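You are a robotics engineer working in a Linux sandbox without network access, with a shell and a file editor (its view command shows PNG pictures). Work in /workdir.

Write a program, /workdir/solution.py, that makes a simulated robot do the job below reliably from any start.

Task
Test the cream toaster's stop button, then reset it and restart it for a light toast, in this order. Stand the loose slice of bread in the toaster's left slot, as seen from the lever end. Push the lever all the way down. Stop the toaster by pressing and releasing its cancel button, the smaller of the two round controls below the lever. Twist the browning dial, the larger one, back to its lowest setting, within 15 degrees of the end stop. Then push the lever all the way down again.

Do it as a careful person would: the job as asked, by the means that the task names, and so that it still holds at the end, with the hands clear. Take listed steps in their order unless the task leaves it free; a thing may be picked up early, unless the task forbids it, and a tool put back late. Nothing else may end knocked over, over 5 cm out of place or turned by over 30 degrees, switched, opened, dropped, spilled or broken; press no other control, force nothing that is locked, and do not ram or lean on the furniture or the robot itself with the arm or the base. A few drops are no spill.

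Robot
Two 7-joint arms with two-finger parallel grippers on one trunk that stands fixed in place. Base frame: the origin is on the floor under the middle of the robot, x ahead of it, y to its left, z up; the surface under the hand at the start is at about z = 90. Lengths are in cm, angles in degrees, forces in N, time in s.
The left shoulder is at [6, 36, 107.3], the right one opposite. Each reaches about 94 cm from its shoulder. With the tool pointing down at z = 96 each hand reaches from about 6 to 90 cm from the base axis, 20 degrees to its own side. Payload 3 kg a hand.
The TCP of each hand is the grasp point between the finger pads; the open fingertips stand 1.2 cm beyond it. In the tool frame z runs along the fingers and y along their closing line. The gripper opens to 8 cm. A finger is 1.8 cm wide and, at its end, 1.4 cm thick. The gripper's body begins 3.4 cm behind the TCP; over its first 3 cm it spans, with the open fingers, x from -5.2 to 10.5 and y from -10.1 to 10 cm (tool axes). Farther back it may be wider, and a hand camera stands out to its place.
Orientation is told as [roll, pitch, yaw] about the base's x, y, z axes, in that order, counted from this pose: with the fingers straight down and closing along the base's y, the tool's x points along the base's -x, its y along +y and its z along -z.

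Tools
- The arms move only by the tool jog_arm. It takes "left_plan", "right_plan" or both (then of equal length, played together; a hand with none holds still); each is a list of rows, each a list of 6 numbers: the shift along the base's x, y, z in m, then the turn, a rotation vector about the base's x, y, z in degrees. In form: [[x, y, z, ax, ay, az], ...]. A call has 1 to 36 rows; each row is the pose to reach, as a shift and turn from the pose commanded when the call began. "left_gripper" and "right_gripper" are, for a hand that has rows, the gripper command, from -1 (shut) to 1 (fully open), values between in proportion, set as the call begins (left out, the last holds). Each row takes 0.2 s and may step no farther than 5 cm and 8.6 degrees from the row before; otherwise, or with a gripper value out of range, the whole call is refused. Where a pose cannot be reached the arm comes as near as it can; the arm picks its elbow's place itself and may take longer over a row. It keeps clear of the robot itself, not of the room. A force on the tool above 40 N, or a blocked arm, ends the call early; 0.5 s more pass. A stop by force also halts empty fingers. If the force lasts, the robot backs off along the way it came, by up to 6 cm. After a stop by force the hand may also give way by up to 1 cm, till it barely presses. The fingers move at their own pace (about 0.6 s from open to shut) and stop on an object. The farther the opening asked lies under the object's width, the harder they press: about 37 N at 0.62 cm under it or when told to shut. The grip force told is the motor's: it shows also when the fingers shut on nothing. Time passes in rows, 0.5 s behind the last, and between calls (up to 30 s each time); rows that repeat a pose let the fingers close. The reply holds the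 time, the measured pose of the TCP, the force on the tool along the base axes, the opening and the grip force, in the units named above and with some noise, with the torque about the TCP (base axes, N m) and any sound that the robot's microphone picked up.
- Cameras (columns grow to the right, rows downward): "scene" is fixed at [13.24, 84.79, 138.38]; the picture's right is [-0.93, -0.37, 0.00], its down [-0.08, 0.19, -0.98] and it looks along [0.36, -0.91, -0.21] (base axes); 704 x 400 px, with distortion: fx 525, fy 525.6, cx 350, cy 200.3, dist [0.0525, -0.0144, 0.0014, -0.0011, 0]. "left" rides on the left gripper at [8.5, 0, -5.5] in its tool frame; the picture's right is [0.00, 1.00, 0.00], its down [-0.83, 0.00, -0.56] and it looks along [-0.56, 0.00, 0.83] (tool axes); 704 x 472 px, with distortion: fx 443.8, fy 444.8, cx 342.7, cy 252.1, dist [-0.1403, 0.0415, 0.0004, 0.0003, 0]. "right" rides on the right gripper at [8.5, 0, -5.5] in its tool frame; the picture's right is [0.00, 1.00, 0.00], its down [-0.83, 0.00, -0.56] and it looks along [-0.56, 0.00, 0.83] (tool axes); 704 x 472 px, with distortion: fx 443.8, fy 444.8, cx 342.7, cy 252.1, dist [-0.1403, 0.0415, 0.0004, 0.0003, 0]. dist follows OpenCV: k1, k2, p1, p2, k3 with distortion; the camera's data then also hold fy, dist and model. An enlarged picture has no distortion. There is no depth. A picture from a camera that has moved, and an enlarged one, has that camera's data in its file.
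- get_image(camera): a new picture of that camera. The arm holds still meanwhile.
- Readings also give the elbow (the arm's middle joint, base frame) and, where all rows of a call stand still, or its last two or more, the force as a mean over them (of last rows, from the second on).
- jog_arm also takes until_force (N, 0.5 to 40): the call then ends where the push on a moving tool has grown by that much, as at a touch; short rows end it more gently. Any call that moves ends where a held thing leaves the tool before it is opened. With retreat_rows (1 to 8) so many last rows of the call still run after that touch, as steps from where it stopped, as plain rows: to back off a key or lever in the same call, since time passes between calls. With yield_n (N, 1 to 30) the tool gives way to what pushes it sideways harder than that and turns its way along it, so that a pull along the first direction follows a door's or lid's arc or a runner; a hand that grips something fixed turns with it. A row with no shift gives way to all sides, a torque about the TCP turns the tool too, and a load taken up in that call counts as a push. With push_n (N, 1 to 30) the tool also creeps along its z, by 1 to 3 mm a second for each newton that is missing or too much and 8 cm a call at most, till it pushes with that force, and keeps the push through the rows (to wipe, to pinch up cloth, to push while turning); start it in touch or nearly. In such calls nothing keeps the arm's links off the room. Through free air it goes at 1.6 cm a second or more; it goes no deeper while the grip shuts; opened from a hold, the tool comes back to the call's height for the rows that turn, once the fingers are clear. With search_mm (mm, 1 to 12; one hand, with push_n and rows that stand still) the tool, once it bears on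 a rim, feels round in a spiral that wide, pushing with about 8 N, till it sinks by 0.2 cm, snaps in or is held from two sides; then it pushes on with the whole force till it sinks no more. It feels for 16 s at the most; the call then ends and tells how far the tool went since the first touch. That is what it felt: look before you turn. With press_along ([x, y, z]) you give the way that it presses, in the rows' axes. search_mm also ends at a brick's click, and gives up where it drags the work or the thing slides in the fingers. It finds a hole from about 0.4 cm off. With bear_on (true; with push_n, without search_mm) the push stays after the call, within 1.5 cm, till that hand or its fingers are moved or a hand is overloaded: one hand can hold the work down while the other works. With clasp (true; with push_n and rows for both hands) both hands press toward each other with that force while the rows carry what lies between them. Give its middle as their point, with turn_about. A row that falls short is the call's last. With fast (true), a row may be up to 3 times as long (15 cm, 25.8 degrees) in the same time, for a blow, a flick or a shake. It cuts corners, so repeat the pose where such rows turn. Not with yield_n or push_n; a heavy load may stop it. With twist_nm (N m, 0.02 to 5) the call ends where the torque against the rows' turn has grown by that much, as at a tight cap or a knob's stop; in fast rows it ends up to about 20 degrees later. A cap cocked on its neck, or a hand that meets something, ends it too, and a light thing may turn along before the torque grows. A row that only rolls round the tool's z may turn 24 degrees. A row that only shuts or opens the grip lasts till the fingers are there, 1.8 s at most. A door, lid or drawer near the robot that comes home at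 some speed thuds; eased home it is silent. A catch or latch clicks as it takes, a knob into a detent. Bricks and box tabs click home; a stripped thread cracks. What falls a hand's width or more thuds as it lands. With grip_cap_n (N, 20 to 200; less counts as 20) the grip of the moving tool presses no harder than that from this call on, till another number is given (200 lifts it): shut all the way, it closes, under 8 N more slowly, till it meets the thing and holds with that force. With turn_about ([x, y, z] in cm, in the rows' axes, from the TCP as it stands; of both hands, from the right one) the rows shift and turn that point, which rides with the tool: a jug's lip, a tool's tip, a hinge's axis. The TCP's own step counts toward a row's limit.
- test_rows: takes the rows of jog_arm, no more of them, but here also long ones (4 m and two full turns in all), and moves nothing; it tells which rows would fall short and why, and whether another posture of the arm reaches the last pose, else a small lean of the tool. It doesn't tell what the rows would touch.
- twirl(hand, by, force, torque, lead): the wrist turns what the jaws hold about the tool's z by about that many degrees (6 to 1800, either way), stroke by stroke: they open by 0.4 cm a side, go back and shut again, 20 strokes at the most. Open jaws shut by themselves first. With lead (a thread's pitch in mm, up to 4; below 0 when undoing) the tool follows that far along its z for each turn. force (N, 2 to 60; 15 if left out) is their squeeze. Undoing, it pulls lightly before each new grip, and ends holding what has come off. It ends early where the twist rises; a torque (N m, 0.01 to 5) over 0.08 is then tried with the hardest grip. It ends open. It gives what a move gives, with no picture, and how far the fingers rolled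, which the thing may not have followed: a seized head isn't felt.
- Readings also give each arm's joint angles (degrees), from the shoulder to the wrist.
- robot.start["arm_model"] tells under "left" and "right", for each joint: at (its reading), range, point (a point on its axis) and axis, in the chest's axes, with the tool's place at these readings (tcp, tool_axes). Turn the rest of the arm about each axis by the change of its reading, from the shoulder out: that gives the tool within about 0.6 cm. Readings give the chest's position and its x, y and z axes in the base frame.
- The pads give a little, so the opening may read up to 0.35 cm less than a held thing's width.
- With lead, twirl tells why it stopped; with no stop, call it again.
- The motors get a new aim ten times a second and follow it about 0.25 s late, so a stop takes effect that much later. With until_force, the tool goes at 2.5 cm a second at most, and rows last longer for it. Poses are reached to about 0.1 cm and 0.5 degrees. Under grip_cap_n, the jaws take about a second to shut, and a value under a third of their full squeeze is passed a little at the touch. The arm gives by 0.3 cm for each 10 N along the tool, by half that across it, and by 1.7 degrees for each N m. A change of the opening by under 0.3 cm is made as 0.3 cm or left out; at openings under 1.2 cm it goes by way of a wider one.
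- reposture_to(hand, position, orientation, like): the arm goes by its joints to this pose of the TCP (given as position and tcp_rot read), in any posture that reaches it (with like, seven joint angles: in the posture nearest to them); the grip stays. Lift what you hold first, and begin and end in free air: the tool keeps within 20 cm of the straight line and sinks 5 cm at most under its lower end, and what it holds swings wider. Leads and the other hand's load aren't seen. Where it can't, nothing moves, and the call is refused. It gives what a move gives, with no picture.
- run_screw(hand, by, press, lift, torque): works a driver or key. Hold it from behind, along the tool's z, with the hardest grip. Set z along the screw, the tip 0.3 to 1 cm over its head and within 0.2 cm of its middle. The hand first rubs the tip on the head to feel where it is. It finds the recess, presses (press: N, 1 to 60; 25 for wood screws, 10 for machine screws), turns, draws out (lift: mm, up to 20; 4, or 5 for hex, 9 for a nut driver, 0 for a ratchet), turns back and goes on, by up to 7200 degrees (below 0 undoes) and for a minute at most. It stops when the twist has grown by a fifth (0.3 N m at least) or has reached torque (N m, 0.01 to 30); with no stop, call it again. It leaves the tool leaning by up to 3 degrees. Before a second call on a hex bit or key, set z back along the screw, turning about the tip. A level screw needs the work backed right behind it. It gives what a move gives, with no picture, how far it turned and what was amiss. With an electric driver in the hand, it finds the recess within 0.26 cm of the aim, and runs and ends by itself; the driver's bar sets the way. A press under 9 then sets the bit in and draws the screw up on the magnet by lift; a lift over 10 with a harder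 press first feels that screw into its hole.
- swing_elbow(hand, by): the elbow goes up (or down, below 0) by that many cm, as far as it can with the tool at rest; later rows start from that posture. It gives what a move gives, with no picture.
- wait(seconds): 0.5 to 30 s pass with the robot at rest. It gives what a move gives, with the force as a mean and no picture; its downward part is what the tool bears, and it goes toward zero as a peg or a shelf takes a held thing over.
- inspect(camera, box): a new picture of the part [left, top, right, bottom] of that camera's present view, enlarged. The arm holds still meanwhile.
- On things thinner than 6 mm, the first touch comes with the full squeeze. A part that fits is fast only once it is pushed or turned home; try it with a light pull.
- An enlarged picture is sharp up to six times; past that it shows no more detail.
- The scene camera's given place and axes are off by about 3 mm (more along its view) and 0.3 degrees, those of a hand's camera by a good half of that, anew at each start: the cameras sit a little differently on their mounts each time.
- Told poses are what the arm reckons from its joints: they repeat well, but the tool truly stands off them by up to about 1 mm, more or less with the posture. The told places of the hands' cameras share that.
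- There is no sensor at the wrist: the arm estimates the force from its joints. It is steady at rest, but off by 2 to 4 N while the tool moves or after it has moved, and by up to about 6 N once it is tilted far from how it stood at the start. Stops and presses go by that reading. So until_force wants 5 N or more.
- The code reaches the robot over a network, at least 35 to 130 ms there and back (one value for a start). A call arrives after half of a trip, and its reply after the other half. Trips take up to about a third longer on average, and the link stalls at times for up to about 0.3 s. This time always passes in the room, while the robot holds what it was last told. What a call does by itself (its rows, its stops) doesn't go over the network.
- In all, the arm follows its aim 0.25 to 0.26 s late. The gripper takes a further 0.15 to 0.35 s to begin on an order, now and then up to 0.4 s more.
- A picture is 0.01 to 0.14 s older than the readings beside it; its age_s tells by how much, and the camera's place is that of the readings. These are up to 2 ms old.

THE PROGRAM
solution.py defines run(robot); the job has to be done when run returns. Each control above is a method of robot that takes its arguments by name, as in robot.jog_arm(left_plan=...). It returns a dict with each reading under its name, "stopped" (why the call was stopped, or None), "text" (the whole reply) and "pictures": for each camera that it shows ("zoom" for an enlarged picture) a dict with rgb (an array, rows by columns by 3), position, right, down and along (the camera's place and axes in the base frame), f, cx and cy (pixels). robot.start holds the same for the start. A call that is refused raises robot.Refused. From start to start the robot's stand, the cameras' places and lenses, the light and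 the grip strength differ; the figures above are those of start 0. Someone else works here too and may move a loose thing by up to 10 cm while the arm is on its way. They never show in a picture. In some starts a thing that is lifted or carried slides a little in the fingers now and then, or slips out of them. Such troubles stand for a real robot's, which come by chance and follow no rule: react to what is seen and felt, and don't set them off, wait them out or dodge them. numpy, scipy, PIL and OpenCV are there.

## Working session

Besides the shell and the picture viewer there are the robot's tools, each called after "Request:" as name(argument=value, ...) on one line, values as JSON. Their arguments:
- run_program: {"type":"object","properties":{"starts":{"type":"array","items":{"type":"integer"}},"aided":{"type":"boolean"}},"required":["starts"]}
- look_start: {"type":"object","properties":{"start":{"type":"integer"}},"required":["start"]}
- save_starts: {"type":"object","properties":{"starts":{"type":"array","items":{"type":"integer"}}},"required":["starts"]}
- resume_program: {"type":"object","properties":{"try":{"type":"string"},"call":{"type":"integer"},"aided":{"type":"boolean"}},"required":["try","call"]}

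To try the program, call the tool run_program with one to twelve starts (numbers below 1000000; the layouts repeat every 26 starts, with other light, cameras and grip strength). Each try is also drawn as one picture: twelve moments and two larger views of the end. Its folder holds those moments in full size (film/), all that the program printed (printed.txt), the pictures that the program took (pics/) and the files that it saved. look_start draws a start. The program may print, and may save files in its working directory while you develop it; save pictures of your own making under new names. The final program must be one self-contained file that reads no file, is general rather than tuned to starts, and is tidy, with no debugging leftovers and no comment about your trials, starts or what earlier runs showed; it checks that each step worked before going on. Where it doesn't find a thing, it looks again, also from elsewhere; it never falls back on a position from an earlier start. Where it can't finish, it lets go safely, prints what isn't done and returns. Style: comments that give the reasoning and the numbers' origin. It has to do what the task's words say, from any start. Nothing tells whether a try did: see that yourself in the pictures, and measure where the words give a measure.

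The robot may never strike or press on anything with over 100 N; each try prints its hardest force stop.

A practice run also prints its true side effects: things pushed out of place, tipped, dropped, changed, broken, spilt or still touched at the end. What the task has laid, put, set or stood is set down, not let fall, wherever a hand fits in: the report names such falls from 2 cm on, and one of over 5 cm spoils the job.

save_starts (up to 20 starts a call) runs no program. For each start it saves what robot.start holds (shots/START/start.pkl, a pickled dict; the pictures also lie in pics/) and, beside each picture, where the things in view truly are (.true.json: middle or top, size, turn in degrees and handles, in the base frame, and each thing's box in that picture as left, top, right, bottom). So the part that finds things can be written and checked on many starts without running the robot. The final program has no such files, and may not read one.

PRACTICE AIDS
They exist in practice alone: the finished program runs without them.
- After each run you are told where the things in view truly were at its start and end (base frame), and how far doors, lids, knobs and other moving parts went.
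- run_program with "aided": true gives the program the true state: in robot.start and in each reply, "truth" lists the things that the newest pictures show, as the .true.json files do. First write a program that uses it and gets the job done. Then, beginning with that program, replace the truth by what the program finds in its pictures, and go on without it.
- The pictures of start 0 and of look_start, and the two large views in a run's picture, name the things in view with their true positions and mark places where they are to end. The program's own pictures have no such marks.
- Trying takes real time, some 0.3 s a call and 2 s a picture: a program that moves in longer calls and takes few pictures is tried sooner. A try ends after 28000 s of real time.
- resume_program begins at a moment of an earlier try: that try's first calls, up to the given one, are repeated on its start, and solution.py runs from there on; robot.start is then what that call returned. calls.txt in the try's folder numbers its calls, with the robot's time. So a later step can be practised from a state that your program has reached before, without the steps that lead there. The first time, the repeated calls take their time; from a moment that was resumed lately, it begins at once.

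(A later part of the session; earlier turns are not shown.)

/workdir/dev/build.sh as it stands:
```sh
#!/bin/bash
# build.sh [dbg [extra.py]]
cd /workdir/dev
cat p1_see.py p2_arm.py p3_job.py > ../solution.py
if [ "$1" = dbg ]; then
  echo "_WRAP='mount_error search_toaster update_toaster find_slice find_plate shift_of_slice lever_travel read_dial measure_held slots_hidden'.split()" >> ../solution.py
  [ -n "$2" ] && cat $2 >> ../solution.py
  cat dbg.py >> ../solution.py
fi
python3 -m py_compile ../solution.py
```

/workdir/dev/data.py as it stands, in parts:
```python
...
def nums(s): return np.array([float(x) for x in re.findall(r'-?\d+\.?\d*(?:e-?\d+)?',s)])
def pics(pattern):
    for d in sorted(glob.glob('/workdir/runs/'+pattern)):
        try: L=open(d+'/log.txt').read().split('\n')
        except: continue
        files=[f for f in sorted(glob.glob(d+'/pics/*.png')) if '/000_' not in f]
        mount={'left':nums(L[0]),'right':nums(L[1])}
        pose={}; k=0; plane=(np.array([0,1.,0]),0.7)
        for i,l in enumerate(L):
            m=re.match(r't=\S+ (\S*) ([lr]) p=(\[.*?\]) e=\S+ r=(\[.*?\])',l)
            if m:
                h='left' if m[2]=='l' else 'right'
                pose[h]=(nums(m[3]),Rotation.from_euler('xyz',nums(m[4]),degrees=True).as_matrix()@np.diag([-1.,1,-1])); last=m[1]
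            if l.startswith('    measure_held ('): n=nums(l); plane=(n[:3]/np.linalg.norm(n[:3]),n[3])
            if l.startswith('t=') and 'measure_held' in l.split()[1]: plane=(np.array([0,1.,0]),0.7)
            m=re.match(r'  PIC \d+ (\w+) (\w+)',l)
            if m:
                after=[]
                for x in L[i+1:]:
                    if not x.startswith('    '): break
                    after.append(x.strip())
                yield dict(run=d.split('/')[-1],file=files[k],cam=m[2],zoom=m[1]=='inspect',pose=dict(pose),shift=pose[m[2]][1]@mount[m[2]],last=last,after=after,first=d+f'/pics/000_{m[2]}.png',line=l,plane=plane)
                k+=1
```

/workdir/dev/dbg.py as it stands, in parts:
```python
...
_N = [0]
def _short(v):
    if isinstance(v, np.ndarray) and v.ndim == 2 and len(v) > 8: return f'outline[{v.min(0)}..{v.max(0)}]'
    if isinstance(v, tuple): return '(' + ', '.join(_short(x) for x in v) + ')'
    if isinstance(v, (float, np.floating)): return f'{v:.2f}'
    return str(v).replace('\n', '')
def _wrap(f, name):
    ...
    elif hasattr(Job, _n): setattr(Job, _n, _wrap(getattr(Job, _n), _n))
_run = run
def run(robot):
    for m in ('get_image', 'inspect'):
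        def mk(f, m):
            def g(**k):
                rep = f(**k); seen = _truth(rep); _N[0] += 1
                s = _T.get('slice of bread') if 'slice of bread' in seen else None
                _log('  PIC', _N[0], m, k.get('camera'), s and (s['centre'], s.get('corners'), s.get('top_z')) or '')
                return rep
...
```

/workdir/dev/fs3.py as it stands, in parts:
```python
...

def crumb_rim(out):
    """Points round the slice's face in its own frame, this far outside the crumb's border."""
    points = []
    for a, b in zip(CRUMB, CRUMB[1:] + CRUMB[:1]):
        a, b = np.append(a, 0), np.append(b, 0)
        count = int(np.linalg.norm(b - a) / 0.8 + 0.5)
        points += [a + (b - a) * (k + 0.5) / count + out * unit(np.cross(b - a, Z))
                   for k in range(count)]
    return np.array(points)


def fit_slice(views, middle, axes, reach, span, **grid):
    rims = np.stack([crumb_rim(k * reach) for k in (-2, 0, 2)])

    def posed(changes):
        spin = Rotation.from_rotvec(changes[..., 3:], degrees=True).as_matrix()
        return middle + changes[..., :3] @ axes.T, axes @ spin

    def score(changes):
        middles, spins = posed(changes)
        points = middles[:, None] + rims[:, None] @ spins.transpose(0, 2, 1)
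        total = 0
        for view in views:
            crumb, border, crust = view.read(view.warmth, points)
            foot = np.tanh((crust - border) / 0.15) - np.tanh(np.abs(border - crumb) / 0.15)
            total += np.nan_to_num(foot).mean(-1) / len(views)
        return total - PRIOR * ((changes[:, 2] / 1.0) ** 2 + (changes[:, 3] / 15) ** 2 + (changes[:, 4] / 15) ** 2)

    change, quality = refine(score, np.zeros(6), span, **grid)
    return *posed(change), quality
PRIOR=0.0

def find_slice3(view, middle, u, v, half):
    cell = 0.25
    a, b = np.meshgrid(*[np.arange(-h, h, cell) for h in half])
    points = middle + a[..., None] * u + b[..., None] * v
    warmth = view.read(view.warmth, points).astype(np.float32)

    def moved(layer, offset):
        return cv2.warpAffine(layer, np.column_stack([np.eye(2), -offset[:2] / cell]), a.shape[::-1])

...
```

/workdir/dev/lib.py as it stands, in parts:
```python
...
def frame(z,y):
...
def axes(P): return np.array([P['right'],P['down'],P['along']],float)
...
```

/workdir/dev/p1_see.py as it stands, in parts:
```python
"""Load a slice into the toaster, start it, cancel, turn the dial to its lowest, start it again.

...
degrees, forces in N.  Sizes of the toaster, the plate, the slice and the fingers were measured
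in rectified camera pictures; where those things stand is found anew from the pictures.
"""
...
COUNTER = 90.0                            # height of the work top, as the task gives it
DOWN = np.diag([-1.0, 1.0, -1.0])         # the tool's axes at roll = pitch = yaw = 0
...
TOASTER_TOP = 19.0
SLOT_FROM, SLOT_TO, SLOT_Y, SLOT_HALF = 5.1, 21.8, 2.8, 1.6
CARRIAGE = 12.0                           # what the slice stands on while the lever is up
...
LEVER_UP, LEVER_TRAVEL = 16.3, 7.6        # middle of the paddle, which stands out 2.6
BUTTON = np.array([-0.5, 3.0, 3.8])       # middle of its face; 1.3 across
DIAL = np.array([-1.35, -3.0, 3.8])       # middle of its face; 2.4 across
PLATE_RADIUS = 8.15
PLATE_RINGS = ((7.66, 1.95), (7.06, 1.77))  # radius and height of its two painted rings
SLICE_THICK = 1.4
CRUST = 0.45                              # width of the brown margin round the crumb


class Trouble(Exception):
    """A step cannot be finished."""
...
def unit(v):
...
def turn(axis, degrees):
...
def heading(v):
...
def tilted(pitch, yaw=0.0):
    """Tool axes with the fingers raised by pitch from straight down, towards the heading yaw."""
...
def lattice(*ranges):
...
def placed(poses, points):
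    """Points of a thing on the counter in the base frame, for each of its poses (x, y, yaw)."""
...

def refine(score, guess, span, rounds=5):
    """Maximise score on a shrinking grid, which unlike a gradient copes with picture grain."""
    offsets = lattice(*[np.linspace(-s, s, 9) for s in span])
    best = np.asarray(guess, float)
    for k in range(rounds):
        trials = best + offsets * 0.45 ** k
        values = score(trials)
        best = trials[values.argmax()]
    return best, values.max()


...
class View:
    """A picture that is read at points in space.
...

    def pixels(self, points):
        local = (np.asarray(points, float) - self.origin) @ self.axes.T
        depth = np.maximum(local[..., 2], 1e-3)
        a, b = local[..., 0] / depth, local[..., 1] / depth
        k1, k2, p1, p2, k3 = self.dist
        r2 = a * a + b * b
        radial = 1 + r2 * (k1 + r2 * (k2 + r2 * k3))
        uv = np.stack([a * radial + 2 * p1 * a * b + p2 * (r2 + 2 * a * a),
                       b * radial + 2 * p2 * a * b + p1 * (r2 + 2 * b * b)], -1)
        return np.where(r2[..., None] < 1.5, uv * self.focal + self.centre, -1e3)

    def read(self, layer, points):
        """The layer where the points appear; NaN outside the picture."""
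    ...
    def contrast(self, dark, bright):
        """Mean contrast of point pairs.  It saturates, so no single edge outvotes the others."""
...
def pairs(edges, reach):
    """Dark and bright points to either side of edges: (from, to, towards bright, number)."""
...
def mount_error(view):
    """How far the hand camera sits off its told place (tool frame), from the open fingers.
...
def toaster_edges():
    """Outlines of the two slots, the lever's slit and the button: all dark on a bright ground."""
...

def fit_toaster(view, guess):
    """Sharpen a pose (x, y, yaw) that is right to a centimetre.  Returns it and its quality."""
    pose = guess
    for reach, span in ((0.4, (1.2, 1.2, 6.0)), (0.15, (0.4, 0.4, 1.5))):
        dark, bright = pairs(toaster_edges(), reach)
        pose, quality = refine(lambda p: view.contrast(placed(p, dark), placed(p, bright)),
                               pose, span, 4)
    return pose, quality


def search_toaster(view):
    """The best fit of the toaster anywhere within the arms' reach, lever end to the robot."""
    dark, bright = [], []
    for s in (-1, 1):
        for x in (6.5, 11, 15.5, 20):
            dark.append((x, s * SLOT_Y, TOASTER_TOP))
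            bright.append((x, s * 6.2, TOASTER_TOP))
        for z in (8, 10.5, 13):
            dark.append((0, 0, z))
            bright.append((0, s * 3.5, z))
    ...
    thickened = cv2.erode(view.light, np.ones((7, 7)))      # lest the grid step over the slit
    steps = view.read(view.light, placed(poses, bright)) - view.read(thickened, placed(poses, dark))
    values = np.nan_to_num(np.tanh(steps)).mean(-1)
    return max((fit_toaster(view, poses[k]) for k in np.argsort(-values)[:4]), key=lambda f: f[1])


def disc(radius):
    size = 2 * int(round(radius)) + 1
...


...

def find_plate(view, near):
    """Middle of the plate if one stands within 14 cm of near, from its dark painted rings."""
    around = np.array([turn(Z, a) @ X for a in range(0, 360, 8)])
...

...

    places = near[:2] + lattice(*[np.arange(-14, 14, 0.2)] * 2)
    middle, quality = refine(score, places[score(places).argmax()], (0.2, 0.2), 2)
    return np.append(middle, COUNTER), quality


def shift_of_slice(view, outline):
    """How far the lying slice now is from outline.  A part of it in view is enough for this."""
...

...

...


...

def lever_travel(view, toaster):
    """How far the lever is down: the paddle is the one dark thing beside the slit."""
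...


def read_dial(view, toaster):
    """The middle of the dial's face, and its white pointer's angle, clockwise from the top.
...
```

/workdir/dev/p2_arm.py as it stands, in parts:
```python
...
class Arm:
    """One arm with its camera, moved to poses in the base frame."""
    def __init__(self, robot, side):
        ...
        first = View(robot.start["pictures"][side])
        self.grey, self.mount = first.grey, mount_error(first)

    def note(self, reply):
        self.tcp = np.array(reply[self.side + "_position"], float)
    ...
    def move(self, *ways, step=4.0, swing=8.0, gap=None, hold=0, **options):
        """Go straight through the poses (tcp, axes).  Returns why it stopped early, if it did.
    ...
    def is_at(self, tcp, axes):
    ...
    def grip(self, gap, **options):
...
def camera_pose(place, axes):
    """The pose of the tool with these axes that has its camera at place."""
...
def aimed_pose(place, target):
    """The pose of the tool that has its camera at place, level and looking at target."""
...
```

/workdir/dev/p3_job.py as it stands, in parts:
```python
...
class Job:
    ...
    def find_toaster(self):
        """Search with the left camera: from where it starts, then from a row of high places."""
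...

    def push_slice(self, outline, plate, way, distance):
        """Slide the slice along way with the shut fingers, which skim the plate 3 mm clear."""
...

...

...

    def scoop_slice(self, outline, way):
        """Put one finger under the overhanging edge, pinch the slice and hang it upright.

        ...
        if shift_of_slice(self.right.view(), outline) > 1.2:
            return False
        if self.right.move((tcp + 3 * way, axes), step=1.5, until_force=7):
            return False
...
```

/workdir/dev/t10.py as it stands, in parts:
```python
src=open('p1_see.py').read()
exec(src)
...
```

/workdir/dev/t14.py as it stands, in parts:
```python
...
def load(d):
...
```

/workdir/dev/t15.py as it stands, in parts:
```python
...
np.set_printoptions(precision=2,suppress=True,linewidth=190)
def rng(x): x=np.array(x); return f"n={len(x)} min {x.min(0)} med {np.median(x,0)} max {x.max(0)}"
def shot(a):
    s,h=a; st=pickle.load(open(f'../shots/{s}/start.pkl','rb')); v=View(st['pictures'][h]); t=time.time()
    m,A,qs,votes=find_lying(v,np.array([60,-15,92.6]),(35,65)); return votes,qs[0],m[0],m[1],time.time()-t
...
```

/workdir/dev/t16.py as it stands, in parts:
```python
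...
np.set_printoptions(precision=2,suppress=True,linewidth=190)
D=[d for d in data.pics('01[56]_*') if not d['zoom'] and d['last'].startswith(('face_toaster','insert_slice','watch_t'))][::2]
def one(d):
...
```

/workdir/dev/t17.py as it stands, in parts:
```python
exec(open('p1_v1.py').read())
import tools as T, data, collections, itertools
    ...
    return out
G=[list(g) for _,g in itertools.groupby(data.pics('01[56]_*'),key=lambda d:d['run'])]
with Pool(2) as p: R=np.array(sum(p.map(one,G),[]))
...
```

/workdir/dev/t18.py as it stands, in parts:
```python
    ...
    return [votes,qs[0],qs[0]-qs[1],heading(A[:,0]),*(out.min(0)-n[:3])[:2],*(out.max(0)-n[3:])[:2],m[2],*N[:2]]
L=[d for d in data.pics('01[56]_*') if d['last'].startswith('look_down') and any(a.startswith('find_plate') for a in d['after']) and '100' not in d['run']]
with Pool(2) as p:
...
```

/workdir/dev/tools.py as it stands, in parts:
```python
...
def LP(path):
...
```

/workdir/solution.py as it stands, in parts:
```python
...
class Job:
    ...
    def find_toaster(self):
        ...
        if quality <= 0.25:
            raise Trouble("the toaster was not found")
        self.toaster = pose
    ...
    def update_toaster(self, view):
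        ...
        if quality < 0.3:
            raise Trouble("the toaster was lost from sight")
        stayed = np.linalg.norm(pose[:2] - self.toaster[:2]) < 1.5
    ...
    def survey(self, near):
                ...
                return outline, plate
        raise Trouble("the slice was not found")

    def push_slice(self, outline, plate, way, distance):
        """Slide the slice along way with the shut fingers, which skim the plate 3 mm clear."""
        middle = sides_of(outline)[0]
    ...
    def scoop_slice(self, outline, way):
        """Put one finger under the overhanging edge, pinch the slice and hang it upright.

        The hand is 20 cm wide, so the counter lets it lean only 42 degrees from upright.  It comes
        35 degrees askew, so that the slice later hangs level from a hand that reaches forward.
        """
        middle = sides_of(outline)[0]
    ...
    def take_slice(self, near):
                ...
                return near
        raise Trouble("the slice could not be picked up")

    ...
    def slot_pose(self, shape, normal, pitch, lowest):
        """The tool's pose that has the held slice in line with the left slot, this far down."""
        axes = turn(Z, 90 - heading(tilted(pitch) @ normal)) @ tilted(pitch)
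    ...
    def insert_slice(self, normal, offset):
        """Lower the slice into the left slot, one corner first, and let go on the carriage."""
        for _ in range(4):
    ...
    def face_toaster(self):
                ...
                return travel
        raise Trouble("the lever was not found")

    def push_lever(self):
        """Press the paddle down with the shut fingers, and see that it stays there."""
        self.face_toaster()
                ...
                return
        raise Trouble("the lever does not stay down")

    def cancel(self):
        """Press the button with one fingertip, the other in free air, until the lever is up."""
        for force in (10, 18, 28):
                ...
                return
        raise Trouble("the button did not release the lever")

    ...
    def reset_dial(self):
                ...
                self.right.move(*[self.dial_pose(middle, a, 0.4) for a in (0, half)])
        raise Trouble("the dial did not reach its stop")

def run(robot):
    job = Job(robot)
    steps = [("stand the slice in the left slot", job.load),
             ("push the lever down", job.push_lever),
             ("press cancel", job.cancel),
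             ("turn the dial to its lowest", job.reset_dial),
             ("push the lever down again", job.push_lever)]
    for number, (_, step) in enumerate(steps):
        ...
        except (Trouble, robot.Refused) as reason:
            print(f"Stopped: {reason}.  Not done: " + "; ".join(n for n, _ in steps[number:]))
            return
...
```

```bash
cd /workdir/dev; python3 - <<'EOF'
s=open('p1_v1.py').read()
s=s.replace('''SLICE_THICK = 1.4
CRUST = 0.45                              # width of the brown margin round the crumb
''','''SLICE_THICK = 1.4
CRUMB = ((-4.6, -4.3), (4.2, -4.3), (5.0, -3.2), (5.0, 2.7), (4.3, 3.2), (4.2, 4.7), (1.4, 4.7),
         (0.7, 3.8), (-4.8, 3.8), (-5.0, -2.2))   # border of the slice's pale face, anticlockwise
CRUST = 0.6                               # width of the brown margin round it
''')
s=s.replace('''def refine(score, guess, span, rounds=5):
    """Maximise score on a shrinking grid, which unlike a gradient copes with picture grain."""
    offsets = lattice(*[np.linspace(-s, s, 9) for s in span])
    best = np.asarray(guess, float)
    for k in range(rounds):
        trials = best + offsets * 0.45 ** k
''','''def level(v):
    return v * (1, 1, 0)


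def refine(score, guess, span, rounds=5, steps=9, shrink=0.45):
    """Maximise score on a shrinking grid, which unlike a gradient copes with picture grain."""
    offsets = lattice(*[np.linspace(-s, s, steps) for s in span])
    best = np.asarray(guess, float)
    for k in range(rounds):
        trials = best + offsets * shrink ** k
''')
s=s.replace('''def fit_toaster(view, guess):
    """Sharpen a pose (x, y, yaw) that is right to a centimetre.  Returns it and its quality."""
    pose = guess
    for reach, span in ((0.4, (1.2, 1.2, 6.0)), (0.15, (0.4, 0.4, 1.5))):
        dark, bright = pairs(toaster_edges(), reach)
        pose, quality = refine(lambda p: view.contrast(placed(p, dark), placed(p, bright)),
                               pose, span, 4)
    return pose, quality
''','''def fit_toaster(views, pose):
    """Sharpen a pose (x, y, yaw) that is right to a centimetre.  Returns it and its quality."""
    for reach, span in ((0.4, (1.2, 1.2, 6.0)), (0.15, (0.4, 0.4, 1.5))):
        dark, bright = pairs(toaster_edges(), reach)

        def score(poses):
            return np.mean([v.contrast(placed(poses, dark), placed(poses, bright))
                            for v in views], 0)

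        pose, quality = refine(score, pose, span, 4)
    return pose, quality
''')
s=s.replace('''def search_toaster(view):
    """The best fit of the toaster anywhere within the arms' reach, lever end to the robot."""
''','''def find_toaster(view, *guesses):
    """The toaster's pose, or None.  It may be anywhere in reach, lever end to the robot."""
''')
s=s.replace('''    steps = view.read(view.light, placed(poses, bright)) - view.read(thickened, placed(poses, dark))
    values = np.nan_to_num(np.tanh(steps)).mean(-1)
    return max((fit_toaster(view, poses[k]) for k in np.argsort(-values)[:4]), key=lambda f: f[1])
''','''    steps = view.read(view.light, placed(poses, bright)) - view.read(thickened, placed(poses, dark))
    likeliest = poses[np.argsort(-np.nan_to_num(np.tanh(steps)).mean(-1))[:4]]
    pose, quality = max((fit_toaster([view], guess) for guess in (*guesses, *likeliest)),
                        key=lambda fit: fit[1])
    return pose if quality > 0.2 else None          # clutter gives 0.1, a half hidden toaster 0.3
''')
a=s.index("def disc(radius)"); b=s.index("def find_plate")
s=s[:a]+'''def crumb_rim(out):
    """Points round the slice's face in its own frame, this far outside the crumb's border."""
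    corners = np.pad(CRUMB, ((0, 0), (0, 1)))
    points = []
    for a, b in zip(corners, np.roll(corners, -1, 0)):
        count = int(np.linalg.norm(b - a) / 0.8 + 0.5)
        points += [a + (b - a) * (k + 0.5) / count + out * unit(np.cross(b - a, Z))
                   for k in range(count)]
    return np.array(points)


class Slice:
    """A pose of the slice: the middle of the face in view, and axes with z out of that face."""

    def __init__(self, face, axes, quality=0.0):
        self.face, self.axes, self.quality = face, axes, quality
        self.normal = axes[:, 2]
        self.middle = face - self.normal * SLICE_THICK / 2
        self.outline = self.middle + crumb_rim(CRUST) @ axes.T

    def side_facing(self, wish):
        """The outward direction of that edge of the lying slice which points nearest to wish."""
        return max((unit(level(s * self.axes[:, k])) for k in (0, 1) for s in (-1, 1)),
                   key=lambda way: way @ wish)

    def edge(self, way):
        """The middle of the edge that points along way, taken over the width of the fingers."""
        offsets = self.outline - self.middle
        offsets = offsets[np.abs(offsets @ np.cross(Z, way)) < 1.5]
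        far = offsets[(offsets @ way).argmax()]
        return self.middle + (far @ way) * way + far[2] * Z

    def fitted(self, views, shift=0.5, tilt=5.0, reach=0.3):
        """The pose near this one at which the crumb's border best meets the pictures.

        Strong light bleaches the crumb to the grey of the counter, but in any light it is even
        and the crust is warmer.  So the border is where the warmth begins to rise.
        """
        rims = np.stack([crumb_rim(k * reach) for k in (-2, 0, 2)])

        def posed(changes):
            spins = Rotation.from_rotvec(changes[..., 3:], degrees=True).as_matrix()
            return self.face + changes[..., :3] @ self.axes.T, self.axes @ spins

        def score(changes):
            faces, spins = posed(changes)
            points = faces[:, None] + rims[:, None] @ spins.transpose(0, 2, 1)
            crumb, border, crust = np.stack([v.read(v.warmth, points) for v in views], 1)
            rise = np.tanh((crust - border) / 0.15) - np.tanh(np.abs(border - crumb) / 0.15)
            return np.nan_to_num(rise).mean((0, 2))

        change, quality = refine(score, np.zeros(6), [shift] * 3 + [tilt] * 3, 9, 3, 0.8)
        return Slice(*posed(change), quality)

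    def is_still_in(self, view):
        """Whether the picture shows the slice at this pose.  A part of it in view is enough."""
        now = self.fitted([view], 0.3, 3.0)
        moved = view.pixels(now.outline) - view.pixels(self.outline)
        depths = (self.outline - view.origin) @ view.axes[2]
        seen = np.isfinite(view.read(view.light, self.outline))
        if seen.sum() < 8:
            return False
        distance = (np.linalg.norm(moved / view.focal, axis=1) * depths)[seen].mean()
        return now.quality / seen.mean() > 0.3 and distance < 0.6


def find_slice(views, middle, axes, half):
    """The slice within half of middle, roughly in the plane of the axes' x and y, or None.

    A square of rises in warmth is sought in the first view, at every place and angle.  The slice
    can lie on that square in eight ways, of which the best fit to all views is taken.
    """
    cell = 0.25
    a, b = np.meshgrid(*[np.arange(-h, h, cell) for h in half])
    points = middle + a[..., None] * axes[:, 0] + b[..., None] * axes[:, 1]
    warmth = views[0].read(views[0].warmth, points)

    def moved(layer, offset):
        return cv2.warpAffine(layer, np.column_stack([np.eye(2), -offset[:2] / cell]),
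                              layer.shape[::-1])

    sides = []
    for angle in range(0, 360, 10):
        out, along = turn(Z, angle).T[:2]
        rise = np.nan_to_num(np.tanh((moved(warmth, 0.5 * out) - moved(warmth, -0.4 * out)) / 0.15))
        rise = np.max([moved(rise, r * out) for r in (4.1, 4.55, 5.0)], 0)
        sides.append(np.mean([moved(rise, t * along) for t in np.linspace(-3.3, 3.3, 7)], 0))
    votes = np.reshape(sides, (4, 9, *a.shape)).mean(0)
    angle, row, column = np.unravel_index(votes.argmax(), votes.shape)
    guesses = [Slice(points[row, column], axes @ turn(Z, 10 * angle + more) * (1, flip, 1))
               for more in range(0, 360, 90) for flip in (-1, 1)]
    best = max((guess.fitted(views) for guess in guesses), key=lambda fit: fit.quality)
    if best.quality < 0.38:                         # clutter gives up to 0.3, the slice 0.5 to 0.8
        return None
    return best.fitted(views, 0.2, 2.5, 0.2)


'''+s[b:]
s=s.replace('''    """Middle of the plate if one stands within 14 cm of near, from its dark painted rings."""''','''    """The middle of the plate, found by its dark painted rings within 16 cm of near, or None."""''')
s=s.replace("np.arange(-14, 14, 0.2)","np.arange(-16, 16, 0.2)")
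s=s.replace("    return np.append(middle, COUNTER), quality\n","    return np.append(middle, COUNTER) if quality > 0.25 else None   # about the share of ring seen\n")
a=s.index("def shift_of_slice"); b=s.index("def lever_travel")
s=s[:a]+'''def find_counter_edge(view, y):
    """The x at which the grey top ends in its wooden front, or None.

    The median along 30 cm of the edge passes over a slice or a plate that lies there.
    """
    xs = np.arange(25, 60, 0.1)
    warmth = view.read(view.warmth, lattice(xs, y + np.arange(-12, 18), (COUNTER,)))
    warmth = np.median(np.nan_to_num(warmth).reshape(len(xs), -1), 1)
    wood = np.flatnonzero(warmth > 0.5 * warmth.max())
    return xs[wood[-1]] if warmth.max() > 0.4 else None


def slots_hidden(view, toaster):
    """How many cm of the left and of the right slot are hidden, seen from the left and above."""
    def light(y):
        line = lattice(np.arange(SLOT_FROM + 0.5, SLOT_TO - 0.4, 0.25), (y,), (TOASTER_TOP,))
        return view.read(view.light, placed(toaster, line))

    black = np.median(light(6.2)) - 0.8             # far darker than the cream top beside them
    return [0.25 * np.sum(light(y) > black) for y in (SLOT_Y - 0.8, -SLOT_Y - 1.1)]


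'''+s[b:]
s=s.replace('''    def pixels(self, points):''','''    def riding_with(self, arm):
        """This view in the frame of that arm's tool, in which a held thing stays put."""
        self.origin, self.axes = (self.origin - arm.tcp) @ arm.axes, self.axes @ arm.axes
        return self

    def pixels(self, points):''')
open('p1_see.py','w').write(s)
EOF
cat > t19.py <<'EOF'
exec(open('p1_see.py').read().replace("        return now.quality / seen.mean() > 0.3 and distance < 0.6","        return now.quality / seen.mean(), distance, seen.mean()").replace("            return False\n","            return 0,0,0\n"))
import tools as T, data, itertools, collections, types, time
from multiprocessing import Pool
np.set_printoptions(precision=2,suppress=True,linewidth=190)
def rng(x): x=np.array(x); return f"n={len(x)} min {x.min(0)} med {np.median(x,0)} max {x.max(0)}"
def view(d): return View(T.LP(d['file']),d['shift'],View(T.LP(d['first'])).grey)
def ride(d): return view(d).riding_with(types.SimpleNamespace(tcp=d['pose']['right'][0],axes=d['pose']['right'][1]))
def one(g):
    out=[]; sights=[]; r=np.random.default_rng(0)
    def still(name,b,v):
        out.append((name,b.is_still_in(v)))
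        for dist in(1.2,2.5,6):
            o=b.axes@turn(Z,r.uniform(0,360))@X*dist; q,dd,_=Slice(b.face+o,b.axes).is_still_in(v); out.append((f'{name} moved {dist} passes',[q>0.3 and dd<0.6]))
    for d in g:
        w=d['last'].split('<')[0]
        if w=='look_down' and any(a.startswith('find_plate') for a in d['after']):
            t=time.time(); b=find_slice([view(d)],d['pose']['right'][0]*(1,1,0)+(-1,0,92.3),np.eye(3),(16,20)); t=time.time()-t
            if b is None: print('NONE',d['file']); continue
            n=data.nums(d['after'][-1]); way=b.side_facing(-Y)
            out.append(('flat' if n[2]<92.8 else 'pushed',[b.quality,b.face[2],*b.normal[:2],heading(way),b.outline[:,1].min()-n[1],b.edge(way)[2],t]))
        if w in('push_slice','scoop_slice'): still(w,b,view(d))
        if w=='measure_held':
            sights=sights[-1:]+[ride(d)]
            if len(sights)==2 and not d['after'][0].endswith('None') and abs(heading(d['pose']['right'][1][:,2]))<10:
                t=time.time(); h=find_slice(sights[::-1],d['pose']['right'][1].T@(-4.5*Z)+0.3*Y,turn(X,-90),(11,11)); t=time.time()-t
                out.append(('held',[h.quality,*h.normal,h.normal@h.face,t]))
        if w=='insert_slice' and not d['zoom'] and d['after'][0].startswith(('update','search')):
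            still('hover',h,ride(d))
            if 'start8' in d['run'] or '100' in d['run']: print(d['run'],out[-4])
    return out
G=[list(g) for _,g in itertools.groupby(data.pics('01[56]_*'),key=lambda d:d['run'])]
with Pool(2) as p: R=sum(p.map(one,G),[])
C=collections.defaultdict(list)
for k,v in R: C[k].append(v)
for k,v in C.items(): print(k,np.sum(v) if 'passes' in k else rng(v))
import pickle
for s in range(12):
    st=pickle.load(open(f'../shots/{s}/start.pkl','rb')); v=View(st['pictures']['right']); print(find_counter_edge(v,-25),end=' ')
EOF
python3 t19.py
```

```text
015_start8 ('hover', (np.float64(0.5396085977554321), np.float64(0.7550893111357226), np.float64(1.0)))
015_start8 ('hover', (np.float64(0.44844838976860046), np.float64(0.7986116207373641), np.float64(1.0)))
016_start100 ('hover', (np.float64(0.3366848826408386), np.float64(0.37013034692191843), np.float64(1.0)))
flat n=25 min [   0.68   91.58   -0.02   -0.01 -105.43   -0.32   91.14    0.88] med [  0.75  91.98  -0.     0.03 -89.63  -0.21  91.43   0.95] max [  0.76  92.07   0.13   0.11 -88.75   0.23  91.57   0.99]
push_slice n=25 min [0.62 0.18 0.5 ] med [0.8  0.35 0.52] max [0.87 0.49 0.54]
push_slice moved 1.2 passes 0
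push_slice moved 2.5 passes 2
push_slice moved 6 passes 0
pushed n=26 min [  0.47  92.19  -0.07  -0.13 -98.91  -0.23  91.11   0.9 ] med [  0.69  93.08   0.01   0.24 -97.03  -0.02  93.56   0.96] max [  0.72  93.48   0.05   0.29 -94.98   0.04  94.08   1.02]
scoop_slice n=25 min [0.61 0.11 0.78] med [0.83 0.16 0.78] max [0.86 0.77 0.83]
scoop_slice moved 1.2 passes 0
scoop_slice moved 2.5 passes 0
scoop_slice moved 6 passes 0
held n=46 min [ 0.38 -0.08  0.98 -0.16 -0.38  1.2 ] med [ 0.58  0.04  0.99 -0.09  0.19  1.47] max [ 0.65  0.16  1.   -0.03  0.53  1.65]
hover n=24 min [0.34 0.14 1.  ] med [0.47 0.35 1.  ] max [0.54 0.8  1.  ]
hover moved 1.2 passes 0
hover moved 2.5 passes 0
hover moved 6 passes 0
39.80000000000021 None None None 44.70000000000028 None None 44.90000000000028 44.50000000000028 40.00000000000021 44.90000000000028 None 
```

```bash
cd /workdir/dev; python3 - <<'EOF'
s=open('p1_see.py').read()
a=s.index("    def is_still_in"); b=s.index("def find_slice(")
s=s[:a]+'''    def shift_in(self, view):
        """How far from this pose the picture shows the slice.  A part of it in view is enough."""
        seen = np.isfinite(view.read(view.light, self.outline))
        now = self.fitted([view], 0.3, 3.0)
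        if seen.sum() < 8 or now.quality < 0.25 * seen.mean():
            return np.inf
        angles = (view.pixels(now.outline) - view.pixels(self.outline)) / view.focal
        depths = (self.outline - view.origin) @ view.axes[2]
        return (np.linalg.norm(angles, axis=1) * depths)[seen].mean()


'''+s[b:]
open('p1_see.py','w').write(s)
s=open('p2_arm.py').read()
s=s.replace('''        self.grey, self.mount = first.grey, mount_error(first)
''','''        self.grey, self.mount = first.grey, mount_error(first)
        self.first_view = View(robot.start["pictures"][side], self.axes @ self.mount)
''')
open('p2_arm.py','w').write(s)
EOF
cat > p3_job.py <<'EOF'


# --------------------------------------------------------------------------------------- job

OVERHANG = 2.4        # of the slice past a rim: room for a finger, yet too little to droop
PINCH = 0.8           # opening that holds the soft slice at about 1 N, far below what dents it
ENTRY_PITCH = 44.0    # with less pitch the arm cannot reach over a toaster that stands far back
SEATED_PITCH = 37.0   # the same at the foot of the way down
PLATE_BERTH = 15.5    # the plate's radius and half the slice's diagonal


class Job:
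    def __init__(self, robot):
        self.left, self.right = Arm(robot, "left"), Arm(robot, "right")
        self.toaster = None       # x, y and yaw
        self.plate = None         # its middle
        self.slice_at = None      # where the slice last lay
        self.way_back = []        # while the slice may be in the fingers: how it was lifted

    # ---- the toaster's place

    def at(self, *point):
        """A point of the toaster's frame in the base frame."""
        return placed(self.toaster, point)[0]

    def facing(self, pitch, yaw=0.0):
        return tilted(pitch, self.toaster[2] + yaw)

    def search_toaster(self):
        """Look for it with the left camera from a row of high places."""
        for y, yaw in ((10, 0), (10, -25), (30, 0), (5, -45)):
            self.left.travel((np.array([45.0, y, 130.0]), tilted(10, yaw)))
            self.toaster = find_toaster(self.left.view())
            if self.toaster is not None:
                return
        raise Trouble("the toaster was not found")

    def toaster_stayed(self, view):
        """Find the toaster anew, since it is loose.  Tells whether it stands where it stood."""
        before, now = self.toaster, find_toaster(view, self.toaster)
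        if now is not None:
            self.toaster = now
        return now is not None and np.linalg.norm(now[:2] - before[:2]) < 1.0

    def watch_toaster(self):
        """A picture from its left, which shows the slots, the lever end and a held slice."""
        for attempt in range(4):
            if self.toaster is None or attempt == 2:
                self.search_toaster()
            pose = aimed_pose(self.at(-8, 28, 39), self.at(3, 0, 27))
            if not self.left.is_at(*pose):
                self.left.travel(pose)
            view = self.left.view()
            if self.toaster_stayed(view):
                return view
        raise Trouble("the toaster was lost from sight")

    def slice_stands(self, view):
        """The part that stands out of the left slot hides 11 to 13 cm of it, and not the other."""
        left, right = slots_hidden(view, self.toaster)
        return left > 7 and right < 6

    # ---- finding the slice

    def look_down(self, target):
        """The right camera looks at target from above, with the fingers clear of the toaster."""
        place = np.array([min(target[0] - 6, 62), target[1], COUNTER + 30])
        tcp, axes = camera_pose(place, tilted(-12))
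        above = level(self.right.tcp) + max(self.right.tcp[2], tcp[2] - 4) * Z
        self.right.travel((above, self.right.axes), (tcp, axes), gap=8)
        return self.right.view()

    def spot_slice(self, view):
        """Note where a wide view shows the slice, anywhere in reach."""
        bread = find_slice([view], np.array([60, -15, COUNTER + 2]), np.eye(3), (35, 65))
        self.slice_at = bread and bread.middle

    def survey(self):
        """The lying slice, seen from close above.  Where it is not, wide looks are tried."""
        for y in (None, -30, -10, -55):
            if y is not None:
                self.right.travel((np.array([42.0, y, 130.0]), DOWN), gap=8)
                self.spot_slice(self.right.view())
            for _ in range(3):
                if self.slice_at is None:
                    break
                aim = level(self.slice_at) + (COUNTER + 2) * Z
                view = self.look_down(aim)
                bread = find_slice([view], aim, np.eye(3), (18, 22))
                self.slice_at = bread and bread.middle
                if bread and np.linalg.norm(bread.middle - aim) < 4:
                    plate = find_plate(view, bread.middle)
                    self.plate = self.plate if plate is None else plate
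                    return bread
        raise Trouble("the slice was not found")

    # ---- taking it: it is wider than the grip, so one edge is first made to overhang

    def push_slice(self, bread, way, distance):
        """Slide the slice along way with the shut fingers, which skim the plate 3 mm clear."""
        rear = bread.edge(-way)
        sole = lattice((-0.9, 0.9), (-1.2, 0.0, 1.2), (1.2,))
        outside = np.clip(rear[2] - COUNTER - 1.4, 0, 2.4)      # just under the rear edge

        def pose(along):
            spot = rear + along * way
            # Leaning forward lifts the fingers' heel off the rim's slope behind the slice.
            lean = np.interp((self.plate - spot) @ way, (-1, 2.5, 4.5, 8, 9.5), (0, 5, 14, 14, 0))
            axes = tilted(lean, heading(-way))
            tcp = spot - axes @ (0.9, 0, 1.2)
            corners = tcp + sole @ axes.T
            radii = np.linalg.norm(level(corners - self.plate), axis=1)
            ground = np.interp(radii, (5.0, 7.8, 8.7, 9.5), (0.95, 2.4, 2.4, outside))
            tcp = tcp + Z * ((COUNTER + ground - corners[:, 2]).max() + 0.3)
            return tcp, axes @ turn(Z, 180 * (way[0] > 0.75))   # the wrist cannot face backwards

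        tcp, axes = pose(-0.5)
        self.right.travel((tcp + 5 * Z, axes), gap=0)
        if bread.shift_in(self.right.view()) > 1.0:
            return
        if not self.right.move((tcp, axes), step=1.0, until_force=6):
            # The soft edge gives by about 0.3 before the slice follows.
            self.right.move(*map(pose, np.arange(distance + 0.3, -0.5, -0.7)[::-1]),
                            step=0.8, until_force=8)
            self.slice_at = bread.middle + distance * way
        self.right.move((self.right.tcp - 0.7 * way + 2 * Z, self.right.axes), step=1.0)

    def draw_slice(self, bread, way, goal):
        """Draw the slice over the counter with two fingertips on top, till way points at -x."""
        path = np.linspace(level(bread.middle), level(goal), 16)
        if self.plate is not None:
            offsets = path - level(self.plate)
            radii = np.linalg.norm(offsets, axis=1)
            berth = np.minimum(radii[0] + 1.2 * np.arange(16), PLATE_BERTH)
            path += offsets * (np.maximum(berth / radii, 1) - 1)[:, None]
        # The hand needs 8 cm before the toaster, and it turns only on the later part of the way.
        touch = -X * np.clip(bread.middle[0] + 8 - self.toaster[0], 0, 2.5)
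        yaws = -heading(-way) * np.clip(np.linspace(-0.5, 1.1, 16), 0, 1)
        flat = COUNTER + SLICE_THICK
        top = bread.face[2] - touch @ bread.normal / bread.normal[2]
        tops = np.interp(range(16), (0, 5), (top if top > flat + 0.6 else flat, flat))
        # At this pitch the tips reach 1.3 below the TCP; DIP into the crumb makes them hold.
        poses = [(spot + turn(Z, yaw) @ touch + (z + 1.3 - DIP) * Z, tilted(10, yaw))
                 for spot, yaw, z in zip(path, yaws, tops)]
        tcp, axes = poses[0]
        self.right.travel((level(tcp) - 3 * X + self.right.tcp[2] * Z, axes), gap=3)
        if self.right.move((tcp + 6 * Z, axes), until_force=8):
            raise Trouble("the slice lies out of the hand's reach")
        if bread.shift_in(self.right.view()) > 1.5:
            return
        if not self.right.move((tcp, axes), step=0.8, until_force=6):
            self.right.move(*poses[1:], step=0.8, swing=4, until_force=8)
            self.slice_at = self.right.tcp
        self.right.move((self.right.tcp + 3 * Z, self.right.axes), step=1.0)

    def scoop_slice(self, bread, way, height):
        """Put one finger under the overhanging edge, pinch the slice and hang it upright.

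        The hand is 20 cm wide, so the counter lets it lean only 42 degrees from upright.  It comes
        35 degrees askew, so that the slice later hangs level from a hand that reaches forward.
        """
        edge = level(bread.edge(way)) + (COUNTER + height) * Z
        edge -= 1.3 * np.cross(Z, way)                      # the askew fingers end up mid-edge
        axes = turn(Z, heading(-way) - 125) @ turn(X, 42) @ DOWN
        across = axes[:, 1]
        tcp = edge + 0.6 * axes[:, 2] + 2.8 * across        # the edge meets the lower pad's root
        self.right.travel((tcp + 3 * way + 9 * Z, axes), gap=5.6)
        if bread.shift_in(self.right.view()) > 1.0:
            return
        if self.right.move((tcp + 3 * way, axes), step=1.5, until_force=7):
            return
        tcp, under = tcp - 0.6 * way + 1.8 * Z, tcp
        self.right.move((under, axes), (tcp, axes), step=0.6)
        self.right.move((tcp - 0.5 * across, axes), step=0.2, gap=3)
        self.right.grip(PINCH)
        tcp, upright = self.right.tcp, tilted(35, heading(-way) - 90)
        lift = [(tcp - 2 * way + 4 * Z, axes), (tcp - 4 * way + 12 * Z, upright)]
        above = level(lift[-1][0]) + (COUNTER + 28) * Z, upright
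        self.way_back = [above, *lift[::-1], (tcp - 2 * way + 2.5 * Z, axes)]
        self.right.travel(*lift, step=1.0, swing=4)
        self.right.travel(above, step=2.5)

    def take_from_plate(self, bread):
        """One step towards a pinch at the plate's right rim, where the hand has most room."""
        way = bread.side_facing(-Y)
        edge = bread.edge(way) - self.plate
        aside = edge @ np.cross(Z, way)
        missing = OVERHANG + np.sqrt(max(PLATE_RADIUS ** 2 - aside ** 2, 0)) - edge @ way
        if abs(aside) > 2.5:
            self.push_slice(bread, -np.sign(aside) * np.cross(Z, way), abs(aside))
        elif not -1.2 < missing < 0.6:
            self.push_slice(bread, np.sign(missing) * way, abs(missing))
        else:
            self.scoop_slice(bread, way, 2.5)               # the height of the rim

    def take_from_counter(self, bread):
        """One step towards a pinch at the counter's front edge, beside the plate."""
        lane = min(bread.middle[1], self.toaster[1])
        if self.plate is not None and abs(lane - self.plate[1]) < PLATE_BERTH:
            lane = self.plate[1] + np.copysign(PLATE_BERTH, lane - self.plate[1] + 5)
        for x in (40, 33, 50):
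            front = find_counter_edge(self.look_down((x, lane)), lane)
            if front is not None:
                break
        else:
            raise Trouble("the counter's edge was not found")
        way = bread.side_facing(-X)
        inset = (bread.edge(way) - bread.middle) @ way - OVERHANG - 0.3
        if abs(bread.middle[0] - front - inset) > 0.6 or abs(heading(-way)) > 10:
            self.draw_slice(bread, way, np.array([front + inset, lane, COUNTER]))
        else:
            self.scoop_slice(bread, way, -0.3)

    def take_slice(self):
        """Look before each step, since the slice may have been moved or not have followed."""
        for _ in range(10):
            bread = self.survey()
            # Within 11 cm of the plate's middle the slice is on the plate or leans on its rim.
            if self.plate is not None and np.linalg.norm(level(bread.middle - self.plate)) < 11:
                self.take_from_plate(bread)
            else:
                self.take_from_counter(bread)
            if self.way_back:
                return
        raise Trouble("the slice could not be picked up")

    def put_back(self):
        """Open the fingers only low over where the slice was taken, in case they still have it."""
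        way_back, self.way_back = self.way_back, []
        if way_back:
            above = level(self.right.tcp) + max(self.right.tcp[2], COUNTER + 30) * Z
            self.right.move((above, self.right.axes), way_back[0], step=2.5, swing=5)
            self.right.move(*way_back[1:], step=1.5, swing=5)
            self.right.grip(5.6)
            self.right.move((self.right.tcp - 5 * self.right.axes[:, 2], self.right.axes), step=1.5)

    # ---- loading it

    def measure_held(self):
        """The held slice in the tool frame, or None if the fingers are empty.

        The pinch twists it by some degrees, so it is shown to the left camera at two angles.
        """
        views = []
        for yaw in (45, 0):
            self.right.travel((self.at(-8, -2, 32), self.facing(ENTRY_PITCH, yaw)),
                              step=2.5, swing=5, hold=2)
            views.append(self.left.view(self.right.tcp - 3.5 * Z, 10).riding_with(self.right))
        below = self.right.axes.T @ (-4.5 * Z)
        return find_slice(views[::-1], below + PINCH / 2 * Y, turn(X, -90), (11, 11))

    def slot_pose(self, bread, pitch, lowest):
        """The tool's pose that has the held slice in line with the left slot, this far down."""
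        axes = turn(Z, 90 - heading(tilted(pitch) @ bread.normal)) @ tilted(pitch)
        points = bread.outline @ axes.T
        # The fingers are too thick for the slot, and their tips reach 1.5 below the TCP.
        z = max(lowest - points[:, 2].min(), TOASTER_TOP + 1.8)
        inside = points[points[:, 2] < max(points[:, 2].min() + 4, TOASTER_TOP + 1 - z)]
        x = SLOT_FROM + 1.0 + max(4.2, -inside[:, 0].min())
        y = SLOT_Y - (inside[:, 1].min() + inside[:, 1].max()) / 2
        return self.at(x, y, z), turn(Z, self.toaster[2]) @ axes

    def insert_slice(self):
        """Lower the slice into the left slot, one corner first, and let go on the carriage."""
        # A shift since it was measured is a slide; the slot forgives one of about a centimetre.
        for slack in (0.6, 0.8, 1.0, 1.0):
            self.watch_toaster()
            bread = self.measure_held()
            if bread is None:
                return
            over = self.slot_pose(bread, ENTRY_PITCH, TOASTER_TOP + 1.3)
            self.right.travel(over, step=2.5, hold=2)
            view = self.left.view()
            if not self.toaster_stayed(view) or bread.shift_in(view.riding_with(self.right)) > slack:
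                continue
            down = [self.slot_pose(bread, pitch, lowest) for pitch, lowest in
                    zip(np.linspace(ENTRY_PITCH, SEATED_PITCH, 5),
                        np.linspace(TOASTER_TOP - 0.5, CARRIAGE + 0.1, 5))]
            self.right.move(*down, step=0.6, until_force=7)
            if self.right.is_at(*down[-1]):
                self.right.grip(3.5)
                self.way_back = []
                self.right.travel((self.right.tcp - 2 * self.right.axes[:, 2], self.right.axes),
                                  (self.at(2, SLOT_Y, 28), self.facing(ENTRY_PITCH)), step=1.5)
                return
            self.right.travel(over, step=1.0)

    def load(self):
        self.toaster = find_toaster(self.left.first_view)
        self.watch_toaster()
        self.spot_slice(self.right.first_view)
        for _ in range(4):
            self.take_slice()
            self.insert_slice()
            self.put_back()
            if self.slice_stands(self.watch_toaster()):
                return
        raise Trouble("the slice did not get into the slot")

    # ---- the controls

    def read_lever(self):
        """How far the lever is down, and the left camera's view.  Both views place the toaster."""
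        for _ in range(3):
            self.right.travel(self.reading_pose(), gap=8)
            side = self.watch_toaster()
            if self.right.is_at(*self.reading_pose()):
                front = self.right.view()
                self.toaster = fit_toaster([side, front], self.toaster)[0]
                travel = lever_travel(front, self.toaster)
                if travel is not None:
                    return travel, side
        raise Trouble("the lever was not found")

    def reading_pose(self):
        return aimed_pose(self.at(-21, 0, 27), self.at(0, 0, 13))

    def push_lever(self):
        """Press the paddle down with the shut fingers, and see that it stays there."""
        if not self.slice_stands(self.read_lever()[1]):
            raise Trouble("the slice no longer stands in the slot")
        for force in (9, 16, 25):
            # At this pitch the tips pass 0.4 clear of the toaster, and they bear on the paddle
            # with the TCP 1.6 over its middle.
            axes, foot = self.facing(55), LEVER_UP - LEVER_TRAVEL + 1.6
            self.right.travel((self.at(-4, 0, LEVER_UP + 4), axes),
                              (self.at(-1.95, 0, LEVER_UP + 3), axes), gap=0, grip_cap_n=200)
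            if self.right.gap > 0.5:
                self.right.grip(0)
            self.right.move((self.at(-1.95, 0, foot + 0.3), axes), step=0.8, hold=1)
            self.right.move((self.at(-1.95, 0, foot - 1.0), axes), step=0.15, until_force=force)
            self.right.move((self.at(-2.3, 0, foot + 1.5), axes), (self.at(-8, 0, foot + 3), axes),
                            step=1.5)
            travel, side = self.read_lever()
            if travel > LEVER_TRAVEL - 0.8:
                if self.slice_stands(side):
                    raise Trouble("the slice did not sink with the lever")
                return
        raise Trouble("the lever does not stay down")

    def cancel(self):
        """Press the button with one fingertip, the other in free air, until the lever is up."""
        for force in (10, 18, 28):
            axes, ahead = self.facing(45), self.facing(90)[:, 2]
            tcp = self.at(*BUTTON) + 0.1 * Z - axes @ (-0.8, -2.2, 1.1)   # that tip's front edge
            self.right.travel((tcp - 6 * ahead + 3 * Z, axes), (tcp - 1.2 * ahead, axes), gap=3)
            # The button sinks 0.2, and the arm gives by up to 0.3 for each 10 N.
            self.right.move((tcp + (0.3 + force / 25) * ahead, axes), step=0.15, until_force=force)
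            self.right.move((tcp - 6 * ahead + Z, axes), step=1.5)
            if self.read_lever()[0] < 1.0:
                return
        raise Trouble("the button did not release the lever")

    def dial_pose(self, middle, twist, back):
        """The fingers either side of the dial, turned about its axis.  The hand leans to clear
        the counter."""
        ahead = self.facing(90)[:, 2]
        axes = turn(ahead, twist) @ self.facing(42)
        return middle - back * ahead - axes @ (0, 0, 0.3), axes

    def reset_dial(self):
        """Turn the dial anticlockwise to its stop, reading its pointer before and after."""
        middle = self.at(*DIAL)
        for _ in range(8):
            self.right.travel(self.dial_pose(middle, 0, 5), gap=4.2)
            reading = read_dial(self.right.view(), self.toaster)
            if reading is None:
                self.read_lever()
                middle = self.at(*DIAL)
                continue
            middle, angle = reading
            if angle < 7:                           # half of the 15 degrees that the task allows
                return
            # Past 20 degrees either way an end of the hand would touch the counter.
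            strokes = int(np.ceil(angle / 38))
            half = (angle + 2) / strokes / 2
            self.right.travel(self.dial_pose(middle, half, 2))
            for _ in range(strokes):
                self.right.move(self.dial_pose(middle, half, 0.05), step=0.6, until_force=7)
                self.right.grip(0, grip_cap_n=20)
                self.right.move(*[self.dial_pose(middle, a, 0.05)
                                  for a in np.linspace(half, -half, 9)[1:]], twist_nm=0.7)
                self.right.grip(4.2)
                self.right.move(*[self.dial_pose(middle, a, 0.4) for a in (0, half)])
        raise Trouble("the dial did not reach its stop")

    def let_go(self):
        """Lay down what may be held, open the fingers and back away along them."""
        self.put_back()
        self.right.grip(max(self.right.gap, 4.2))
        self.right.move((self.right.tcp - 8 * self.right.axes[:, 2], self.right.axes), step=1.5)


DIP = 0.4


def run(robot):
    job = Job(robot)
    steps = [("stand the slice in the left slot", job.load),
             ("push the lever down", job.push_lever),
             ("press cancel", job.cancel),
             ("turn the dial to its lowest", job.reset_dial),
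             ("push the lever down again", job.push_lever)]
    for number, (_, step) in enumerate(steps):
        try:
            step()
        except (Trouble, robot.Refused) as reason:
            print(f"Stopped: {reason}.  Not done: " + "; ".join(n for n, _ in steps[number:]))
            job.let_go()
            return
    print("Done.")
EOF
python3 - <<'EOF'
s=open('/workdir/dev/build.sh').read()
import re
s=re.sub(r"_WRAP='[^']*'","_WRAP='mount_error find_toaster find_slice find_plate find_counter_edge lever_travel read_dial slots_hidden'",s)
open('/workdir/dev/build.sh','w').write(s)
s=open('/workdir/dev/dbg.py').read()
s=s.replace("def _short(v):\n","def _short(v):\n    if isinstance(v, Slice): return f'q={v.quality:.2f} mid={v.middle} n={v.normal} x={v.axes[:,0]} det={np.linalg.det(v.axes):.0f}'\n    if isinstance(v, list): return str([float(x) for x in v])\n")
s=s.replace("_run = run\n","Slice.shift_in = _wrap(Slice.shift_in, 'shift_in')\n_run = run\n")
s=s.replace("s and (s['centre'], s.get('corners'), s.get('top_z'))","s and (s['centre'], s.get('top_z'))")
open('/workdir/dev/dbg.py','w').write(s)
EOF
python3 - <<'EOF'
import pickle
for s in range(17,40):
    st=pickle.load(open(f'/workdir/shots/{s}/start.pkl','rb')); print(s,st['left_position'],st['right_position'],end=' | ')
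EOF
```

```text
17 [47.15, 11.61, 131.62] [46.4, -27.82, 125.03] | 18 [45.3, 17.25, 132.55] [49.77, -24.13, 125.99] | 19 [59.02, 18.07, 127.85] [45.94, -28.09, 127.9] | 20 [55.64, 6.14, 125.24] [52.53, -36.53, 133.47] | 21 [46.52, 13.83, 133.54] [51.32, -41.41, 125.87] | 22 [47.73, 8.76, 134.62] [51.09, -31.85, 125.63] | 23 [52.91, 15.75, 132.46] [46.26, -27.09, 133.92] | 24 [53.91, 15.05, 125.88] [53.58, -35.38, 130.57] | 25 [47.84, 7.97, 131.12] [50.53, -35.0, 133.12] | 26 [52.63, 10.92, 130.93] [40.14, -36.26, 127.34] | 27 [61.48, 17.53, 126.81] [45.7, -30.18, 133.67] | 28 [46.51, 13.8, 130.81] [44.83, -27.88, 124.43] | 29 [47.54, 9.61, 128.99] [39.58, -34.36, 129.85] | 30 [46.7, 13.07, 132.78] [47.32, -22.67, 133.18] | 31 [61.95, 18.85, 127.61] [45.76, -34.09, 134.63] | 32 [55.95, 0.93, 126.44] [44.77, -35.64, 129.27] | 33 [47.79, 8.29, 125.01] [59.66, -34.5, 126.62] | 34 [49.88, 14.88, 127.0] [55.2, -39.47, 133.23] | 35 [48.12, 6.21, 127.99] [55.62, -41.28, 128.87] | 36 [54.65, 15.65, 128.46] [50.02, -28.25, 131.61] | 37 [47.69, 8.95, 126.18] [50.27, -40.09, 132.5] | 38 [63.1, 20.26, 124.68] [50.46, -28.71, 131.22] | 39 [47.98, 7.01, 128.56] [44.76, -37.48, 131.24] | 
```

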